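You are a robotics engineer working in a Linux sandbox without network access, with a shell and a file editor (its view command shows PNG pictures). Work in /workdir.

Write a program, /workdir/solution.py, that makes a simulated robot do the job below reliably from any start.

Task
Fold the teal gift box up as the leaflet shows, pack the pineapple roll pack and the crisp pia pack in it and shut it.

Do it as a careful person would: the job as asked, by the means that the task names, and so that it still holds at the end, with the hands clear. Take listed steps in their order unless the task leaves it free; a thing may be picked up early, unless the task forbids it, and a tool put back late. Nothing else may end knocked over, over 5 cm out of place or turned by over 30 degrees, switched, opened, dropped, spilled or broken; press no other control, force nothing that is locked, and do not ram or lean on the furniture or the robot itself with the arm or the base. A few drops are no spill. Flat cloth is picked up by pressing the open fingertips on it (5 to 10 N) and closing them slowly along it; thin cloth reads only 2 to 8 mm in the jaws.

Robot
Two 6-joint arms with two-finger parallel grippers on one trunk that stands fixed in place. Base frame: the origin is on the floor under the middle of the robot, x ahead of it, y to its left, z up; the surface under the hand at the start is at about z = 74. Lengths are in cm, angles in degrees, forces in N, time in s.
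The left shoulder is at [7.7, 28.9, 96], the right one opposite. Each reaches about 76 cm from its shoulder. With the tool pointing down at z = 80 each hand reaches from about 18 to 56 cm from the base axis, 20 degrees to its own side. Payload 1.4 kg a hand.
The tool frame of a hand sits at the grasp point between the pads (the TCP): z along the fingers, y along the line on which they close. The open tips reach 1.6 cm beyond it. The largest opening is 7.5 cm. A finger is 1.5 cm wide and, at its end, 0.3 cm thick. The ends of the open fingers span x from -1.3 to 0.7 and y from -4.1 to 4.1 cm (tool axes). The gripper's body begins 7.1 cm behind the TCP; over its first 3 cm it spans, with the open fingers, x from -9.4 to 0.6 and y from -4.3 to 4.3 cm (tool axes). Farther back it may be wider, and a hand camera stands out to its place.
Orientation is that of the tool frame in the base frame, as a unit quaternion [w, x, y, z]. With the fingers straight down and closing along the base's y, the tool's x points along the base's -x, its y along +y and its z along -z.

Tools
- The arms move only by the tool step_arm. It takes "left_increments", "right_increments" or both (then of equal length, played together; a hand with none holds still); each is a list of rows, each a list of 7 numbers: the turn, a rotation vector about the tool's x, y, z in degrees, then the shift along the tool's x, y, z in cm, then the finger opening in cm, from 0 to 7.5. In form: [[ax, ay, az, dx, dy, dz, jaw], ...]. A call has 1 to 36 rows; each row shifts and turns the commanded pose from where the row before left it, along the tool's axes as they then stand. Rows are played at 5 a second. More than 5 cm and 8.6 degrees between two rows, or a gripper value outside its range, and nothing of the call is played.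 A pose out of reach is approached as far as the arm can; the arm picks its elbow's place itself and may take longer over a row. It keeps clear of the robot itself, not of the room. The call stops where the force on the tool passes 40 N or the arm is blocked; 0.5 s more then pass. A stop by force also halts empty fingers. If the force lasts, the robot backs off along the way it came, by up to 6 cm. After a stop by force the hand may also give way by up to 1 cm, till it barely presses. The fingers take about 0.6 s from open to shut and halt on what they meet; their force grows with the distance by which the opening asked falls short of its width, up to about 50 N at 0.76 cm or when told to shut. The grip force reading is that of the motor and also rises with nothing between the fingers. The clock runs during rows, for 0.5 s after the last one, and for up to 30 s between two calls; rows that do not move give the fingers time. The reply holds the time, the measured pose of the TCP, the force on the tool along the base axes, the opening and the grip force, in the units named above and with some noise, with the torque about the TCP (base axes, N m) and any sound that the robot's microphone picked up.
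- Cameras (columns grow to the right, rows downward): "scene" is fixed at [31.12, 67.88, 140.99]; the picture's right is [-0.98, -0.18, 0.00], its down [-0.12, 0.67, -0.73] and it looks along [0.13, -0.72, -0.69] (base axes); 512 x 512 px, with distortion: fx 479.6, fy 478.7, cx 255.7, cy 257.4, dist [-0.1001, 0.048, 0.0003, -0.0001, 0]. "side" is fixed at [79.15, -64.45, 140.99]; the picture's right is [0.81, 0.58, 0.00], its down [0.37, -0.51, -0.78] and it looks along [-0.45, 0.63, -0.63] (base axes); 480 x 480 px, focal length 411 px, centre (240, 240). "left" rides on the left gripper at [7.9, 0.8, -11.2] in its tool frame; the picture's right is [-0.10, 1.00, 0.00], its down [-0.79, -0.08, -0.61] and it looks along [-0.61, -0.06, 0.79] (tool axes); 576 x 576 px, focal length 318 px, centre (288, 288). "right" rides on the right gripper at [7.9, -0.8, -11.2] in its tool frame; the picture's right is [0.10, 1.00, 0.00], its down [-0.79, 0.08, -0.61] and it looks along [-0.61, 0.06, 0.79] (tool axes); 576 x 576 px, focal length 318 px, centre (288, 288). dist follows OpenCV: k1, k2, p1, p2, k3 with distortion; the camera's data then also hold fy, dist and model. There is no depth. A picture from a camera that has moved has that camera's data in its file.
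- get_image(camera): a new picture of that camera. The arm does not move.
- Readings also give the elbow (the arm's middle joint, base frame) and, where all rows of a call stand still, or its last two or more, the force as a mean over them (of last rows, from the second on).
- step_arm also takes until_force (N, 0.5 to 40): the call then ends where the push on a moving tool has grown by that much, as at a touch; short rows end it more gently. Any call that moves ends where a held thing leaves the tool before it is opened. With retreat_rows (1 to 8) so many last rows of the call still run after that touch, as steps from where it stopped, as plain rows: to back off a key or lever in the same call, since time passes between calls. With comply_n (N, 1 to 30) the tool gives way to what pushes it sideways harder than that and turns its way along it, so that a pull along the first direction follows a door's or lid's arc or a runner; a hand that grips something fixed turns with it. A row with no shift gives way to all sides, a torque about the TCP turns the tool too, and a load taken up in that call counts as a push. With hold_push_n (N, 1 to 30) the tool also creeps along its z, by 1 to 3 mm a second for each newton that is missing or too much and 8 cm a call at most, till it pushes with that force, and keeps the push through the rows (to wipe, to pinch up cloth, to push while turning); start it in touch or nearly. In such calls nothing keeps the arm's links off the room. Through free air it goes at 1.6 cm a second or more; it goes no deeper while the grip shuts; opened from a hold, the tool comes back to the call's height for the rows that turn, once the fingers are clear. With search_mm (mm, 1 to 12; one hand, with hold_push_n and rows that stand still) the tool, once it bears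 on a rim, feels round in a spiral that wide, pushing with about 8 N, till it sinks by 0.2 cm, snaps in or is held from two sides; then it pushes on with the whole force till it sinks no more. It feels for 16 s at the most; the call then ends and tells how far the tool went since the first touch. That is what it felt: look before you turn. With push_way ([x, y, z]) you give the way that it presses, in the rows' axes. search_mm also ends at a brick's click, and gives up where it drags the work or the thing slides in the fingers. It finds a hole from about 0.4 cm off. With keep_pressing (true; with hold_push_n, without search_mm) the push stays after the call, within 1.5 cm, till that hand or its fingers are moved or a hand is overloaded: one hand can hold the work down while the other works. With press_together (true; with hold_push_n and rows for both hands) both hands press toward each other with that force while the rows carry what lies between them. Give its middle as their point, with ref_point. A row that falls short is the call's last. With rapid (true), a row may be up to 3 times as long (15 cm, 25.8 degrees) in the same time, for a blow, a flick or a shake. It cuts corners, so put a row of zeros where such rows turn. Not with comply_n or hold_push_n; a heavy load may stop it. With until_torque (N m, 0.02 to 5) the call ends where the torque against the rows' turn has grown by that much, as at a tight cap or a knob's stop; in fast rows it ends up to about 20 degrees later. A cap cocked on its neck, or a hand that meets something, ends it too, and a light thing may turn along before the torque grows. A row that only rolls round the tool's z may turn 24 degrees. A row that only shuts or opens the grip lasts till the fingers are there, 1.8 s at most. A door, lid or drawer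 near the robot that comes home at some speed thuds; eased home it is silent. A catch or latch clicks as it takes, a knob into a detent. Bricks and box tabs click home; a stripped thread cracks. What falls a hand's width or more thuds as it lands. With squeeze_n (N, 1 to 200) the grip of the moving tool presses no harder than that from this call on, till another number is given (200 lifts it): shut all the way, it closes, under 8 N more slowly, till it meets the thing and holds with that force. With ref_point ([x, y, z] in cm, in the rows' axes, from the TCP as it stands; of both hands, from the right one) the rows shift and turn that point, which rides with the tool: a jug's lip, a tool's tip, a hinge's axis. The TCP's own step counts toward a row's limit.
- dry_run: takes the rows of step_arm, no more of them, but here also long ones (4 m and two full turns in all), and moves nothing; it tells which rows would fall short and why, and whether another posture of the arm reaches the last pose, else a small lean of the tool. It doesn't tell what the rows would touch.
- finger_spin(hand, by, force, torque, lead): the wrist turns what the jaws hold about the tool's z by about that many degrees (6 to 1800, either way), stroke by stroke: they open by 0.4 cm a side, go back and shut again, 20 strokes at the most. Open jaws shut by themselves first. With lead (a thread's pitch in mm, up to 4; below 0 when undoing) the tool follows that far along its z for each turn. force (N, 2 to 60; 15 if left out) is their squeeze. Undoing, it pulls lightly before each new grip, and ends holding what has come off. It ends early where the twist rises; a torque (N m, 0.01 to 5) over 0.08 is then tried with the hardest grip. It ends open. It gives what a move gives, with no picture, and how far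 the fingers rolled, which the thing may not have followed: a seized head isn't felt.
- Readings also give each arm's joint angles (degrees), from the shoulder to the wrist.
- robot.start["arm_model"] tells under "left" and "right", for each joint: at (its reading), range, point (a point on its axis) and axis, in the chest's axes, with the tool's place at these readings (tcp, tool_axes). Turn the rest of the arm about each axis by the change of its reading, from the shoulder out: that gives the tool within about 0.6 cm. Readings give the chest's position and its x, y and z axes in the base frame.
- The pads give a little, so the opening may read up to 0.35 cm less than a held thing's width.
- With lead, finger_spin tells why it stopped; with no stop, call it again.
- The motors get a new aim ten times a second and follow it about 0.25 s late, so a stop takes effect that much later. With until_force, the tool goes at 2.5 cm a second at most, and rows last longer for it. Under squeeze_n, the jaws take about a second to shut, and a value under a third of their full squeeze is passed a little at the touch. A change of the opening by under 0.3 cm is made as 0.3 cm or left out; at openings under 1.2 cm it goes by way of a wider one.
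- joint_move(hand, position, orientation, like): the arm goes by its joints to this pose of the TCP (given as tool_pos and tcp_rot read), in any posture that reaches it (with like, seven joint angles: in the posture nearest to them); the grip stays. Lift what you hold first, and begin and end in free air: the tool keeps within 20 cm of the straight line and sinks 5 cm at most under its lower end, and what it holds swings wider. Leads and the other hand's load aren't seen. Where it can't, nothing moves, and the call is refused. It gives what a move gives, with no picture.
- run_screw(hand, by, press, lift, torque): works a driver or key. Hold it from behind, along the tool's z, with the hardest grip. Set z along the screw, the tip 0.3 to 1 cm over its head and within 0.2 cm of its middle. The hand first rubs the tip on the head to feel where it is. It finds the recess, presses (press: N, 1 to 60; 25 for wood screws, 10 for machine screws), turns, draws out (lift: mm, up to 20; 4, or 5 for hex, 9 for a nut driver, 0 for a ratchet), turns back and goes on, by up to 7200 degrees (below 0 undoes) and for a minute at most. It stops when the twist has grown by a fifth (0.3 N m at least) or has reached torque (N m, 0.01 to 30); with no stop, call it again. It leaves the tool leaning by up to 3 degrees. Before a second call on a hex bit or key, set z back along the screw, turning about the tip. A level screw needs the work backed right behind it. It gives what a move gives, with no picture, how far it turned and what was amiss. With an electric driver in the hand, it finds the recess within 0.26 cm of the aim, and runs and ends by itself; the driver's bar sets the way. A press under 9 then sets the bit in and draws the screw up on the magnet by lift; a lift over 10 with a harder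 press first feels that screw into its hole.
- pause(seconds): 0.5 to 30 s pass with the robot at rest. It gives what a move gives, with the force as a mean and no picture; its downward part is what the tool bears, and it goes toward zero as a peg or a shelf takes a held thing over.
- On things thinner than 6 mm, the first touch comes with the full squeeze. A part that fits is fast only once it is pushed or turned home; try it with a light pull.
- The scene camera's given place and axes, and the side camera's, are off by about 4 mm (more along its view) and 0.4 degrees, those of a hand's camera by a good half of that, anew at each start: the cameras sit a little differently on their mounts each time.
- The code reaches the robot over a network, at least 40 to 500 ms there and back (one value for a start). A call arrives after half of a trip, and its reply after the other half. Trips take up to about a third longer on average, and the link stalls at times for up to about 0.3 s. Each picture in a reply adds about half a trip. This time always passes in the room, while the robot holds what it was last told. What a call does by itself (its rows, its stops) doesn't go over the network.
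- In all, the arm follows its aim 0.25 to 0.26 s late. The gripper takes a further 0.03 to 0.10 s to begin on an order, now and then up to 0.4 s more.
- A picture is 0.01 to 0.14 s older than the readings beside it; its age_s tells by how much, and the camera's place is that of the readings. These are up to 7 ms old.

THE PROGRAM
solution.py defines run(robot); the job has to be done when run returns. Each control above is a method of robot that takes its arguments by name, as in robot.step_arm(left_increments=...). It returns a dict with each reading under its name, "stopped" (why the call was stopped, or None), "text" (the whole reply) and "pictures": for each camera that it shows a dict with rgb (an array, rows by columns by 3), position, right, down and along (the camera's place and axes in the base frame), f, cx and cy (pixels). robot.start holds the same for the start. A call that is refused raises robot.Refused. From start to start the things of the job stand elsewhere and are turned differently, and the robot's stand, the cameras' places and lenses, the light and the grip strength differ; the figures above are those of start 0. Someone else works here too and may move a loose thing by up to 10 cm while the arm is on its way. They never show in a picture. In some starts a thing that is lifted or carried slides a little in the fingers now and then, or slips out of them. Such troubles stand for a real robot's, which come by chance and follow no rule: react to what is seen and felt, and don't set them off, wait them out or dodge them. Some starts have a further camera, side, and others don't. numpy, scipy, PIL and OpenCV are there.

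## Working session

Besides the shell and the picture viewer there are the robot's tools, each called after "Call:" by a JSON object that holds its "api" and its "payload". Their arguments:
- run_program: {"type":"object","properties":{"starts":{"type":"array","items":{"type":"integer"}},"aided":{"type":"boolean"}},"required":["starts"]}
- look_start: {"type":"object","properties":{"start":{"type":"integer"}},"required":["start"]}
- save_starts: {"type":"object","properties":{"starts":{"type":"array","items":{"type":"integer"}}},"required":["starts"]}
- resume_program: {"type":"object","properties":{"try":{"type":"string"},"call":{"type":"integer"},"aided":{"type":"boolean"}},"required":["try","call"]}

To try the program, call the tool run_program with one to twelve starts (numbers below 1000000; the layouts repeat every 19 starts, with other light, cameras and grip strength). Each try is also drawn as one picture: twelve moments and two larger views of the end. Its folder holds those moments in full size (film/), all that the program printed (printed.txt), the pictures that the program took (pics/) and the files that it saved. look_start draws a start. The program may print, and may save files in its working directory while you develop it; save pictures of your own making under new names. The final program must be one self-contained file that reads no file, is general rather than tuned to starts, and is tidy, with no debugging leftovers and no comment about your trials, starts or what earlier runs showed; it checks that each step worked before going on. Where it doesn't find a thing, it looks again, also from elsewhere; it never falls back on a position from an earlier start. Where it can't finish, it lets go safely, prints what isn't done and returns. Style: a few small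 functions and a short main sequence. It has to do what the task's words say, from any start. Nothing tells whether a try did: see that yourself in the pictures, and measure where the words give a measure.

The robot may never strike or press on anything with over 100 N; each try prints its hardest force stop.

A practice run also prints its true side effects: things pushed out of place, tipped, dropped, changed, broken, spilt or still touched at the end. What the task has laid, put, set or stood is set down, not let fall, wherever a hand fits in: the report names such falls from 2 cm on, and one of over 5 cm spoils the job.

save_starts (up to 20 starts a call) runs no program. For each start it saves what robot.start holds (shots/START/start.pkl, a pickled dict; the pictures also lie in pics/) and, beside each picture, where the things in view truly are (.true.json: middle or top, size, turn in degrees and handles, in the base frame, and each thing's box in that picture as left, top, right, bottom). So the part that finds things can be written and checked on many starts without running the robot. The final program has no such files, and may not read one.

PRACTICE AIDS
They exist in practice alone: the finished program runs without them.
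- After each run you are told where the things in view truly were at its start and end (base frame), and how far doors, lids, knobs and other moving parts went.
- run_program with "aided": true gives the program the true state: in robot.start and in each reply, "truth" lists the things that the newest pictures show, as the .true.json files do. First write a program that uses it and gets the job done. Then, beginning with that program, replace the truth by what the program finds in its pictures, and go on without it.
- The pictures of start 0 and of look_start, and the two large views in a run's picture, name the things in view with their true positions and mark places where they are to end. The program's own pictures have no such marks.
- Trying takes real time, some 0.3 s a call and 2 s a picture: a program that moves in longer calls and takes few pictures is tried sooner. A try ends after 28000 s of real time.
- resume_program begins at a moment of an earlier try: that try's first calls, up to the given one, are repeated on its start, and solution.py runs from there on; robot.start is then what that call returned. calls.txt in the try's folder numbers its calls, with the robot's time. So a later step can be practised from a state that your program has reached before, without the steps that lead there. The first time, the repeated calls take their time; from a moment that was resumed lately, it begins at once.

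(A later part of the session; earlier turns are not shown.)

```bash
cd /workdir && wc -l dev/*.py && cat dev/core.py
```

```text
    20 dev/base0.py
   241 dev/core.py
   227 dev/core_087.py
    92 dev/exp.py
    48 dev/fake.py
    53 dev/fk.py
    76 dev/geo.py
    59 dev/h.py
    77 dev/hz.py
   151 dev/job.py
    33 dev/k1.py
    27 dev/k2.py
    13 dev/k3.py
    38 dev/k4.py
    30 dev/k5.py
    17 dev/k6.py
    29 dev/kin0.py
    41 dev/model.py
    78 dev/mot.py
    12 dev/ovl.py
    25 dev/rect.py
    17 dev/show.py
   326 dev/sight.py
   208 dev/steps.py
   208 dev/steps_085.py
    19 dev/t1.py
    11 dev/t2.py
    11 dev/t3.py
    31 dev/t4.py
    29 dev/t5.py
    13 dev/t6.py
    12 dev/t7.py
    29 dev/t8.py
    61 dev/vis0.py
  2362 total
import re

import cv2
import numpy as np
from scipy.spatial.transform import Rotation

TABLE = 74.0
JOINTS = [0, 1, 3, 4, 5, 6]
STICTION = np.array([.42, .95, .88, .9, .7, .75])
SAG = np.array([0, -.15, -.17, 0, 0, 0])
STIFFNESS = np.array([75, 75, 75, 11, 10, 10.])
DOWN = np.diag([-1., 1, -1])
TIP = np.array([.6, 0, 1.3])
OPEN = 7.5
EX, EY, EZ = np.eye(3)


class Trouble(Exception):
    """A step cannot be carried on."""


def turn(axis, degrees):
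    return cv2.Rodrigues(np.radians(degrees) * np.asarray(axis, float))[0]


def turn_vector(rotation):
    return np.degrees(Rotation.from_matrix(rotation).as_rotvec())


def frame(rotation=np.eye(3), origin=(0, 0, 0)):
    pose = np.eye(4)
    pose[:3, :3], pose[:3, 3] = rotation, origin
    return pose


def moved(pose, x=0., y=0., z=0.):
    return frame(origin=(x, y, z)) @ pose


def apply(pose, points):
    return np.asarray(points, float) @ pose[:3, :3].T + pose[:3, 3]


def gap(a, b):
    """Distance and angle between two poses."""
    cosine = (np.trace(a[:3, :3].T @ b[:3, :3]) - 1) / 2
    return np.linalg.norm(a[:3, 3] - b[:3, 3]), np.degrees(np.arccos(np.clip(cosine, -1, 1)))


def blend(a, b, share):
    twist = turn_vector(a[:3, :3].T @ b[:3, :3])
    return frame(a[:3, :3] @ turn(twist, share), a[:3, 3] + share * (b[:3, 3] - a[:3, 3]))


def attitude(heading, pitch=25, lean=0):
    """Fingers down, tilted to point along the heading by pitch and to its left by lean."""
    return turn(EZ, heading) @ turn(EX, lean) @ turn(EY, -pitch) @ DOWN


def hand_at(point, rotation, aside=0.):
    """The tool pose that puts the fingertip, or a point aside of it, at a point."""
    return frame(rotation, np.asarray(point, float) - rotation @ (TIP + aside * EY))


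class Arm:
    """Kinematics of one arm, its calibration and what it was last told."""

    def __init__(self, start, side):
        chest, model = np.array(start['chest position']), start['arm_model'][side]
        self.side, self.sign = side, 1 if side == 'left' else -1
        self.zero = np.array(model['at'])[JOINTS]
        self.low, self.high = (np.array(model['range'])[JOINTS] + [3, -3]).T
        self.low[2] = 22
        self.pivots = np.array(model['point'])[JOINTS] + chest
        axes = np.array(model['axis'])[JOINTS]
        self.axes = axes / np.linalg.norm(axes, axis=1)[:, None]
        self.home = frame(Rotation.from_matrix(np.array(model['tool_axes']).T).as_matrix(), model['tcp'] + chest)
        self.error = np.zeros(9)
        self.jaw = OPEN
        self.read(start)
        self.sent = self.reading
        self.rebase()

    def chain(self, joints):
        link, axes, pivots = np.eye(4), [], []
        for axis, pivot, angle in zip(self.axes, self.pivots, joints - self.zero):
            axes.append(link[:3, :3] @ axis)
            pivots.append(apply(link, pivot))
            rotation = turn(axis, angle)
            link = link @ frame(rotation, pivot - rotation @ pivot)
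        return link @ self.home, np.array(axes), np.array(pivots)

    def invert(self, pose, joints, offset=0):
        for _ in range(40):
            now, axes, pivots = self.chain(joints)
            miss = np.r_[pose[:3, 3] - now[:3, 3], 15 * np.radians(turn_vector(pose[:3, :3] @ now[:3, :3].T))]
            if np.linalg.norm(miss) < .01:
                break
            slope = np.r_[np.cross(axes, now[:3, 3] - pivots).T, 15 * axes.T]
            change = np.degrees(np.linalg.solve(slope.T @ slope + .3 * np.eye(6), slope.T @ miss))
            joints = np.clip(joints + change * min(1, 25 / np.abs(change).max()), self.low + offset, self.high + offset)
        return joints, np.linalg.norm(miss)

    def droop(self, joints):
        """How far the hand's weight bends the wrist beyond its reading."""
        pose, axes, pivots = self.chain(joints)
        return .09 * np.cross(apply(pose, (-2, 0, -14)) - pivots[3], -EZ) @ axes[3] * np.eye(6)[3]

    def true_pose(self, joints=None, error=None):
        joints = self.joints if joints is None else joints
        error = self.error if error is None else error
        return frame(origin=error[6:]) @ self.chain(joints + error[:6] + self.droop(joints))[0]

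    def solve(self, pose, near):
        """The joint readings at which the tool truly has this pose, and by how much they miss it."""
        offset = self.error[:6] + self.droop(near)
        joints, miss = self.invert(frame(origin=-self.error[6:]) @ pose, near + offset, offset)
        return joints - self.error[:6] - self.droop(joints - offset), miss

    def leeway(self, pose):
        """The degrees left to the nearest joint's stop at a pose; below zero where it is out of reach or too near the trunk."""
        joints, miss = self.solve(pose, self.solve(pose, self.zero)[0])
        reading, _, pivots = self.chain(joints)
        camera = apply(reading, (7.9, 0, -11.2))
        room = min(camera[0] - 19.5 if camera[2] < 88.5 else 9, pivots[3, 0] - 20 if pivots[3, 1] * self.sign < 33 else 9)
        return min(*joints - self.low, *self.high - joints, 4 * room) - 4 * miss

    def read(self, reply):
        w, x, y, z = reply[self.side + '_tcp_rot']
        self.reading = frame(Rotation.from_quat([x, y, z, w]).as_matrix(), reply[self.side + '_tool_pos'])
        self.joints = self.invert(self.reading, np.array(reply[self.side + '_joint angles'])[JOINTS])[0]
        self.width = reply[self.side + '_width']

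    def rebase(self):
        """Carry on from where the arm stands."""
        self.aim, self.goal = self.joints, self.true_pose()
        self.drag, self.trim, self.push = np.zeros(6), np.zeros(6), np.zeros(3)

    def order(self):
        """The pose to command so that the soft joints come to their aim against friction and load."""
        pose, axes, pivots = self.chain(self.aim)
        torque = np.cross(axes, (apply(pose, TIP) - pivots) / 100) @ self.push
        return self.chain(self.aim + self.drag + self.trim + SAG + np.degrees(torque / STIFFNESS))[0]

    def orders(self, count=1):
        return count * [(self.order(), float(self.jaw))]

    def rows(self, pose, jaw):
        """Rows from the last commanded pose to this one."""
        start, self.sent = self.sent, pose
        distance, angle = gap(start, pose)
        count = int(max(distance / 4.8, angle / 8.3)) + 1
        twist, shift = turn_vector(start[:3, :3].T @ pose[:3, :3]) / count, (pose[:3, 3] - start[:3, 3]) / count
        return [[*twist.tolist(), *(shift @ start[:3, :3] @ turn(twist, i)).tolist(), jaw] for i in range(count)]

    def links(self):
        """Points along the arm from the shoulder to the wrist."""
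        pivots = self.chain(self.joints)[2]
        return np.vstack([np.linspace(pivots[i], pivots[i + 1], 7) for i in (1, 2)])

    def tip(self, aside=0.):
        return apply(self.true_pose(), TIP + aside * EY)


class Hand(Arm):
    """An arm that moves."""

    def __init__(self, robot, side):
        super().__init__(robot.start, side)
        self.robot, self.heard = robot, ''

    def plan(self, *poses, jaw=None, push=(0, 0, 0), step=3., swing=7., rest=1, slack=.3):
        """Orders through the poses, with an opening and a force to exert: one for all poses or one for each."""
        pushes = np.broadcast_to(np.asarray(push, float), (len(poses), 3))
        jaws = np.broadcast_to(self.jaw if jaw is None else jaw, len(poses))
        way, aim, goal, force, opening = [], self.aim, self.goal, self.push, jaws[0]
        for pose, wanted, width in zip(poses, pushes, jaws):
            distance, angle = gap(goal, pose)
            count = int(max(distance / step, angle / swing, np.linalg.norm(wanted - force) / 9)) + 1
            for share in np.arange(1, count + 1) / count:
                aim, miss = self.solve(blend(goal, pose, share), aim)
                if miss > slack:
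                    raise Trouble(f'the {self.side} hand cannot reach {np.round(pose[:3, 3])}')
                way.append((aim, force + share * (wanted - force), opening + share * (width - opening)))
            goal, force, opening = pose, wanted, width
        self.goal, orders = goal, []
        for aim, self.push, self.jaw in way:
            self.drag = np.clip(self.drag + 10 * (aim - self.aim), -STICTION, STICTION)
            self.aim, self.trim = aim, self.trim * .7
            orders += self.orders()
        return orders + self.orders(rest)

    def move(self, *poses, squeeze=None, **how):
        play({self: self.plan(*poses, **how)}, **({'squeeze_n': squeeze} if squeeze else {}))

    def settle(self, within=.15, tries=3, limit=2.):
        """Correct what friction and load have left of the way to the goal."""
        for _ in range(tries):
            if np.linalg.norm(self.tip() - apply(self.goal, TIP)) < within:
                break
            miss = self.aim - self.joints
            off = np.abs(miss) > [.08, .1, .1, .2, .2, .3]
            onward = miss * self.drag > .5 * np.abs(miss) * STICTION
            self.trim = np.clip(self.trim + off * miss * np.where(onward, 1, .4), -limit * 20 / STIFFNESS ** .6, limit * 20 / STIFFNESS ** .6)
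            self.drag = np.where(off, np.sign(miss) * STICTION, self.drag)
            play({self: self.orders(2)})

    def grip(self, jaw, squeeze=200, rest=4):
        self.jaw = jaw
        play({self: self.orders(rest)}, squeeze_n=squeeze)


def play(plans, **options):
    """Play the orders of one hand or of both together."""
    robot, done, length = next(iter(plans)).robot, 0, max(map(len, plans.values()))
    while done < length:
        rows, owners, before = {hand: [] for hand in plans}, [], {hand: hand.sent for hand in plans}
        while done < length and len(owners) < 33:
            new = {hand: hand.rows(*orders[min(done, len(orders) - 1)]) for hand, orders in plans.items()}
            count = max(map(len, new.values()))
            for hand in plans:
                rows[hand] += new[hand] + (count - len(new[hand])) * [[0.] * 6 + new[hand][-1][6:]]
            done += 1
            owners += count * [done]
        try:
            reply = robot.step_arm(**{hand.side + '_increments': rows[hand] for hand in plans}, **options)
        except robot.Refused as refusal:
            for hand in plans:
                hand.sent = before[hand]
            raise Trouble(str(refusal))
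        lost = re.search(r'row (\d+).*held thing left', reply['stopped'] or '')
        hitch = reply['stopped'] or next((line for line in reply['text'].split('\n') if 'short' in line), None)
        for hand in plans:
            hand.read(reply)
            hand.heard += reply['text']
            if hitch:
                hand.sent = hand.reading
        if lost:
            done = owners[int(lost[1]) - 1]
        elif hitch:
            raise Trouble(hitch)
```

```bash
cd /workdir && cat dev/job.py dev/hz.py dev/fk.py
```

```text
from sight import *

PACKS = {'yellow': 'pineapple roll pack', 'red': 'crisp pia pack'}
SURVEY = [((-70, 15, -30), (38, 22, 9)), ((-50, 50, -45), (32, 12, 9)), ((-10, 55, -15), (40, 14, 11)),
          ((10, -10, -15), (40, 14, 17)), ((-80, 0, 0), (46, 22, 17)), ((-80, 50, 45), (42, 20, 13))]


def sided(hand, point, heading, pitch, lean=0, aside=0.):
    """A pose that is given for the left hand, mirrored for the right."""
    return hand_at(np.multiply(point, (1, hand.sign, 1)), attitude(hand.sign * heading, pitch, hand.sign * lean), hand.sign * aside)


def rest_pose(hand):
    return sided(hand, (34, 24, TABLE + 20), -60, 22)


def withdraw(*hands):
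    play({hand: hand.plan(moved(hand.goal, z=max(TABLE + 15 - hand.goal[2, 3], 0)), rest_pose(hand), jaw=[hand.jaw, 0], step=4, slack=8)
          for hand in hands}, squeeze_n=200)


def back_off(hand):
    """Let go where the hand stands, and leave along the fingers."""
    hand.rebase()
    hand.move(hand.goal, jaw=min(hand.width + 1.5, OPEN), rest=3, slack=20)
    hand.move(moved(hand.goal @ frame(origin=-4 * EZ), z=2), slack=20)
    withdraw(hand)


def insist(box, task, done, action, *hands, tries=4):
    """Repeat an action of these hands until the pictures show that it has worked."""
    for _ in range(tries):
        if done():
            return
        try:
            action(box, *hands)
        except Trouble as trouble:
            print(f'Trouble while trying to {task}: {trouble}')
            for hand in hands:
                back_off(hand)
            box.look({name: angle for name, angle in box.folds.items() if angle > 8}, loose=1.5)
    if not done():
        raise Trouble(f'could not {task}')


def survey(box, *hands):
    """Find the blank, and learn from pictures of it where the hands and cameras truly are."""
    first = [box.view(camera, picture) for camera, picture in box.robot.start['pictures'].items()]
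    play({hand: hand.plan(rest_pose(hand), jaw=OPEN, step=4, slack=8, rest=3) for hand in hands})
    box.photograph()
    for side in box.hands:
        box.mounts[side] = finger_mount([view for view in first + box.views if view.camera == side], box.given_mounts[side])
    box.state[:3] = 38, 0, 0
    box.search(first + box.views, 25, 180)
    box.look(loose=1.5, creep=0, reaches=(40, 25, 16, 10, 6, 4, 3))
    if not box.fits():
        raise Trouble('the blank is not to be seen')
    middle = np.clip(apply(box.pose, 5 * EX)[1], -9, 9)
    for angles, point in SURVEY:
        play({hand: hand.plan(moved(sided(hand, point, *angles), y=middle, z=TABLE), step=4, slack=3, rest=5) for hand in hands})
        box.look(loose=0, creep=0, reaches=(25, 16, 10, 6, 4, 3), cameras=box.hands)
        box.calibrate_hands()
    box.calibrate_hands(final=True)
    withdraw(*hands)


def seek_pack(box, colour):
    """Where a pack lies on the table. If it does not show, the hands look for it on their sides."""
    for point in None, (36, 32, 18), (48, 28, 18), (28, 42, 18):
        if point:
            play({hand: hand.plan(moved(sided(hand, point, 0, 15), z=TABLE), step=4, slack=3, rest=3) for hand in box.hands.values()})
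        box.photograph()
        pack = find_pack(box.views, colour)
        if pack is not None:
            return pack
    raise Trouble(f'the {PACKS[colour]} is not to be seen')


def pack_grip(pack, height, pitch=31, lean=0):
    return pack @ hand_at((-1.4, 0, height), attitude(0, pitch, lean))


def take_pack(box, hand, colour, pack, leans):
    """Grip a pack gently across its width, with the first of these pitches and leans that the arm can reach."""
    for _ in range(4):
        grips = [(end, lean) for lean in leans for end in (pack, pack @ frame(turn(EZ, 180)))]
        pack, lean = max(grips, key=lambda grip: min(5, *(hand.leeway(pack_grip(grip[0], z, *grip[1])) for z in (.5, 9))))
        hand.move(moved(hand.goal, z=max(TABLE + 10 - hand.goal[2, 3], 0)), pack_grip(pack, 10, *lean), pack_grip(pack, 4, *lean), jaw=OPEN, squeeze=200, slack=4)
        hand.settle(.2, 2)
        box.photograph([hand.side])
        seen = fit_pack(box.views, colour, pack)
        if seen is not None and gap(seen, pack)[0] < 2 and gap(seen, pack)[1] < 15:
            hand.move(pack_grip(seen, 3.5, *lean), pack_grip(seen, .5, *lean), step=1.5, slack=.6)
            hand.settle(.3, 1)
            hand.grip(0, 4, 7)
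            if 3.6 < hand.width < 5.8:
                return lean
            hand.grip(OPEN)
        hand.move(pack_grip(pack, 12, *lean), slack=4)
        pack = seek_pack(box, colour)
    raise Trouble(f'cannot grip the {PACKS[colour]}')


def park_packs(box, left, right):
    """Lay the packs to either side, out of the way of the folding."""
    packs = {colour: seek_pack(box, colour) for colour in PACKS}
    for hand, colour in zip((right, left), sorted(packs, key=lambda colour: packs[colour][1, 3])):
        spot = place(38, 40 * hand.sign, 0)

        def parked():
            packs[colour] = seek_pack(box, colour)
            return gap(packs[colour], spot)[0] < 2.5 and abs(packs[colour][1, 0]) < .4

        def park(box, hand):
            lean = take_pack(box, hand, colour, packs[colour], [(pitch, lean) for lean in (0, 12, -12) for pitch in (31, 15, 42, 0)])
            hand.move(moved(hand.goal, z=1.4), pack_grip(spot, 1.9, *lean), slack=1)
            hand.move(pack_grip(spot, .4, *lean), step=.5, push=-EZ, slack=1)
            hand.grip(OPEN)
            withdraw(hand)

        insist(box, f'lay the {PACKS[colour]} aside', parked, park, hand)


def shift_blank(box, goal):
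    """Slide the flat blank to a place, with the fingertips as pegs in the notches behind the back ears."""
    def peg(hand, pose, y, z):
        point = apply(pose, (12.3 + .4 * (y - 9), hand.sign * y, z))
        x, y, _ = point - hand.pivots[0]
        return hand_at(point, attitude(np.degrees(np.arctan2(y, x)), np.interp(np.hypot(x, y), (38, 60), (25, 46))))

    def slide(box, *hands):
        play({hand: hand.plan(peg(hand, box.pose, 11, 8), jaw=0, slack=3, rest=3) for hand in hands})
        box.look(creep=0)
        start, count = box.pose, int(max(np.divide(gap(box.pose, goal), (1, 3)))) + 2
        play({hand: hand.plan(peg(hand, start, 11, 6), peg(hand, start, 11, 1.2), slack=1) + hand.plan(peg(hand, start, 11, .1), step=.5, push=-3 * EZ, slack=1) for hand in hands})
        play({hand: hand.plan(*[peg(hand, blend(start, goal, i / count), 8.7, .1) for i in range(count + 1)], push=-3 * EZ, step=9, slack=1) for hand in hands})
        for hand in hands:
            hand.settle(.3, 2)
        play({hand: hand.plan(peg(hand, goal, 10.5, .3), peg(hand, goal, 10.5, 8), rest=3, slack=1) for hand in hands})
        box.look(dict(x=goal[0, 3], y=goal[1, 3], yaw=0), creep=0)

    insist(box, 'slide the blank into place', lambda: np.less(gap(box.pose, goal), (1.2, 3)).all(), slide, *box.hands.values())
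    withdraw(*box.hands.values())


def set_up(box, left, right):
    box.look(creep=0)
    shift_blank(box, place(np.clip(box['x'], 28, 35.5), 0, 0))


STEPS = [(survey, 'find the blank'), (park_packs, 'lay the packs aside'), (set_up, 'slide the blank into place')]
"""dev harness: logs every call and look, saves states for resuming"""
import sys,glob,pickle,os,traceback,time; sys.path.insert(0,'/workdir/dev')
import job
from job import *
np.set_printoptions(precision=2,suppress=True,linewidth=220)
SHORT={'front':'F','back':'B','left front ear':'LFe','right front ear':'RFe','left back ear':'LBe','right back ear':'RBe','left outer':'LO','left top':'LT','left inner':'LI','right outer':'RO','right top':'RT','right inner':'RI','lid':'lid','left wing':'LW','right wing':'RW','tuck':'tk'}
def short(n):
    n=n[14:].replace('wall top','top').replace(' wall','').replace('lid wing','wing').replace(' flap',''); return SHORT.get(n)
def caller():
    S=[f for f in traceback.extract_stack() if f.filename.endswith(('job.py','solution.py')) and f.name not in('run','insist','<lambda>','<dictcomp>','<genexpr>')]
    return '>'.join(f.name for f in S[-2:])+(f':{S[-1].lineno}' if S else '')
class Spy:
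    def __init__(s,robot): s._r=robot; s.start=robot.start; s.Refused=robot.Refused; s.n=0; s.box=None; s.ang={}; s.tb=None; s.packs={}; s.out=open('log.txt','a'); s.clock=0; s.take(robot.start)
    def take(s,r):
        for t in r.get('truth') or []:
            n=t['name']
            if n=='teal gift box': s.tb=np.array([*t['centre'][:2],(t['yaw']+270)%360-180,t['tilt']]); s.fresh=True
            elif 'pack' in n: s.packs[n[:5]]=np.array([*t['centre'],t['yaw'],t['tilt']])
            elif short(n): s.ang[short(n)]=t['now']
    def log(s,*a): print(*a,file=s.out,flush=True)
    def __getattr__(s,n):
        f=getattr(s._r,n)
        def g(**k):
            s.n+=1
            try: r=f(**k)
            except s.Refused as e: s.log(f'! #{s.n} REFUSED {caller()} {str(e)[:300]}'); s.n-=1; raise
            s.take(r); s.clock=r.get('clock',s.clock)
            if n=='step_arm':
                o=[]
                for side,H in s.box.hands.items():
                    H.read(r)
                    if side+'_increments' in k: o.append(f"{side[0].upper()} at {apply(np.linalg.inv(s.box.pose),H.tip()).round(1)} err {(H.tip()-apply(H.goal,TIP)).round(1)} w {H.width:.2f} F {np.round(r[side+'_contact_force'])} gap {gap(H.sent,H.reading)[0]:.1f}")
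                s.log(f'  {s.n} {s.clock} {caller()}',*o,*[l for l in r['text'].split('\n') if l.startswith('heard')])
                if r['stopped'] or 'short' in r['text']: s.log(f'! #{s.n} {caller()}',r['stopped'],[l[:300] for l in r['text'].split('\n') if 'short' in l])
                if DEEP and any(d in caller() for d in DEEP): s.peek()
            return r
        return g
    def peek(s):
        s.ang={}; s.get_image(camera='side' if 'side' in s.box.cameras else 'scene'); s.log('      true',s.tb,' '.join(f'{k}={s.ang[k]:.0f}' for k in SHORT.values() if abs(s.ang.get(k,0))>1.5))
DEEP=()
def dump(box):
    keep=box.robot,box.views; box.views=[]
    for o in (box,*box.hands.values()): o.robot=None
    b=pickle.dumps(box); box.views=keep[1]
    for o in (box,*box.hands.values()): o.robot=keep[0]
    return b
_look=Box.look
def look(box,*a,**k):
    s=box.robot; s.ang={}; s.fresh=False; pickle.dump((dump(box),a,{n:(list(v) if n=='cameras' else v) for n,v in k.items()}),open(f'pre{s.n+1}.pkl','wb')); n=s.n+1; _look(box,*a,**k)
    ev=np.hstack([v.covered(box.rims(box.state)) for v in box.views]); F=box.folds; o=[]
    for name,sh in SHORT.items():
        t=s.ang.get(sh)
        if abs(F[name])>3.5 or abs(t or 0)>3.5: o.append(f"{sh}={F[name]:.0f}"+('?' if box.spread(name)>5 else '')+('' if t is None else f'/{t:.0f}' if abs(t-F[name])>2.5 else '.'))
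    s.log(f"#{n} {caller()} {box.state[:3].round(1)} d{(box.state[:3]-s.tb[:3]).round(1) if s.fresh else ''}"+(f' tilt {s.tb[3]}' if s.fresh and s.tb[3]>1 else '')+f" q{ev.sum()/(abs(ev).sum()+1e-9):.2f}",*o)
Box.look=look
def wrap(name):
    f=getattr(job,name)
    def g(views,colour,*a,**k):
        p=f(views,colour,*a,**k); s=SPY[0]
        s.log(f'#{s.n} {caller()} {name} {colour}',None if p is None else np.r_[p[:3,3],np.degrees(np.arctan2(p[1,0],p[0,0]))].round(1),'true',s.packs.get('pinea' if colour=='yellow' else 'crisp')); return p
    setattr(job,name,g)
wrap('find_pack'); wrap('fit_pack'); SPY=[None]
def drive(robot,steps=None,parent=None,first=None,deep=()):
    """parent: run number; resumes at the step named first"""
    global DEEP; DEEP=deep
    s=SPY[0]=Spy(robot); steps=steps or [f for f,_ in job.STEPS]; start=os.getcwd().split('_')[-1]
    if parent:
        s.n,b=pickle.load(open(glob.glob(f'/workdir/runs/{parent}_{start}/at_{first}.pkl')[0],'rb')); box=pickle.loads(b)
        for o in (box,*box.hands.values()): o.robot=s
        steps=steps[[f.__name__ for f in steps].index(first):]
    else: box=Box(s,[Hand(s,h) for h in('left','right')])
    s.box=box
    for f in steps:
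        pickle.dump((s.n,dump(box)),open(f'at_{f.__name__}.pkl','wb')); s.log(f'== {f.__name__} after call {s.n} t={s.clock}')
        try: f(box,*box.hands.values())
        except Trouble as e: print('STOP in',f.__name__,str(e)[:200]); s.log('== STOP',e); return
    pickle.dump((s.n,dump(box)),open('at_end.pkl','wb')); s.log(f'== end after call {s.n} t={s.clock}')
"""dev/py dev/fk.py [layouts]: runs job.STEPS on a kinematic stand-in with random arm errors"""
import sys,pickle,glob,json,traceback
from geo import between
import job,sight
from job import *
np.set_printoptions(precision=1,suppress=True,linewidth=220)
def caller(): return next((f'{f.name}:{f.lineno}' for f in traceback.extract_stack()[::-1] if f.filename.endswith('job.py') and not f.name.startswith('<')),'')
class Fake:
    Refused=RuntimeError
    def __init__(s,n,seed):
        s.start=pickle.load(open(f'/workdir/shots/{n}/start.pkl','rb')); s.T={t['name']:t for f in glob.glob(f'/workdir/shots/{n}/pics/*.true.json') for t in json.load(open(f))['things']}
        s.H={k:Hand(s,k) for k in('left','right')}; s.cmd={k:H.sent for k,H in s.H.items()}; s.q={k:H.joints for k,H in s.H.items()}; s.w={}; s.clock=0; rng=np.random.default_rng(seed); s.held=None; s.squeeze=200
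        s.packs={c:place(*s.T[m]['centre'][:2],s.T[m]['yaw']) for c,m in PACKS.items()}
        for H in s.H.values():
            e=np.r_[np.clip(rng.normal(size=6),-2,2)*[.7,.2,.4,3.2,1.6,2],0,0,0]; H.error=e; e[6:]=H.reading[:3,3]-H.true_pose()[:3,3]+rng.normal(size=3)*.3; H.rebase()
    def warn(s,k,v): s.w.setdefault(caller()+' '+k,round(float(v),1))
    def pause(s,seconds): s.clock+=seconds
    def step_arm(s,**kw):
        r={'stopped':None,'text':'heard: click, click'}; s.squeeze=kw.get('squeeze_n',s.squeeze); N=0
        for k,H in s.H.items():
            rows=kw.get(k+'_increments',[]); N=max(N,len(rows))
            for i,row in enumerate(rows):
                assert 0<=row[6]<=7.5
                s.cmd[k]=s.cmd[k]@frame(turn(row[:3],1),row[3:6]); s.q[k],m=H.invert(s.cmd[k],s.q[k]); cam=apply(s.cmd[k],(7.9,0,-11.2)); j5=H.chain(s.q[k])[2][3]
                if m>1: s.warn(k[0]+' MISS J%d'%(np.minimum(s.q[k]-H.low,H.high-s.q[k]).argmin()+1),m)
                if cam[0]<19 and cam[2]<88: s.warn(k[0]+' CAM',cam[0])
                if j5[0]<19.5 and j5[1]*H.sign<33: s.warn(k[0]+' WRIST',j5[0])
            if rows and H.true_pose(H.aim)[2,3]<90 and apply(H.true_pose(H.aim),(8.7,0,-12.2))[2]<75.5: s.warn(k[0]+' camlow',apply(H.true_pose(H.aim),(8.7,0,-12.2))[2]-74)
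            T=H.chain(H.aim)[0]; x,y,z,w=Rotation.from_matrix(T[:3,:3]).as_quat(); width=H.jaw
            if H.jaw==0:
                near=[c for c,p in s.packs.items() if s.held==(k,c) or np.linalg.norm(p[:3,3]-H.true_pose(H.aim)[:3,3])<3.5]; width=.2 if s.squeeze>9 else 6
                if near and s.squeeze<9: s.held=k,near[0]; width=5; s.packs[near[0]]=place(*apply(H.true_pose(H.aim),TIP)[:2]+(1.4,0),0)
            elif s.held and s.held[0]==k: s.held=None
            r.update({k+'_tool_pos':T[:3,3],k+'_tcp_rot':[w,x,y,z],k+'_joint angles':np.insert(H.aim,2,0),k+'_width':width})
        L,R=s.H.values()
        if gap(L.goal,R.goal)[0]<22:
            d=between(L.goal,L.jaw,R.goal,R.jaw)
            if d<2: s.warn('hands',d)
        s.clock+=.2*N+.8; return r
def look(box,expected=None,**k):
    box.robot.clock+=2
    for n,v in (expected or {}).items(): box.doubt(n,1,v)
Box.look=look; Box.photograph=lambda *a:None; Box.fits=lambda b:True; Box.search=lambda *a:None; Box.calibrate_hands=lambda *a,**k:None
def one(n,seed):
    F=Fake(n,seed); box=Box(F,F.H.values()); t=F.T['teal gift box']; job.find_pack=lambda v,c,*a,**k:F.packs[c]; job.fit_pack=lambda v,c,p,*a,**k:p; job.finger_mount=lambda v,m:m
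    def search(*a): box.state[:3]=*t['centre'][:2],t['yaw']+90
    box.search=search; box.view=lambda *a:type('V',(),{'camera':''})
    for f,_ in job.STEPS:
        try: f(box,*F.H.values())
        except Trouble as e: print('  STOP',f.__name__,e); break
    print(n,f't={F.clock:.0f}','dq4',[round(float(H.error[3])) for H in F.H.values()],F.w)
if __name__=='__main__':
    for n in map(int,sys.argv[1:]) if len(sys.argv)>1 else range(19): one(n%19,n)
```

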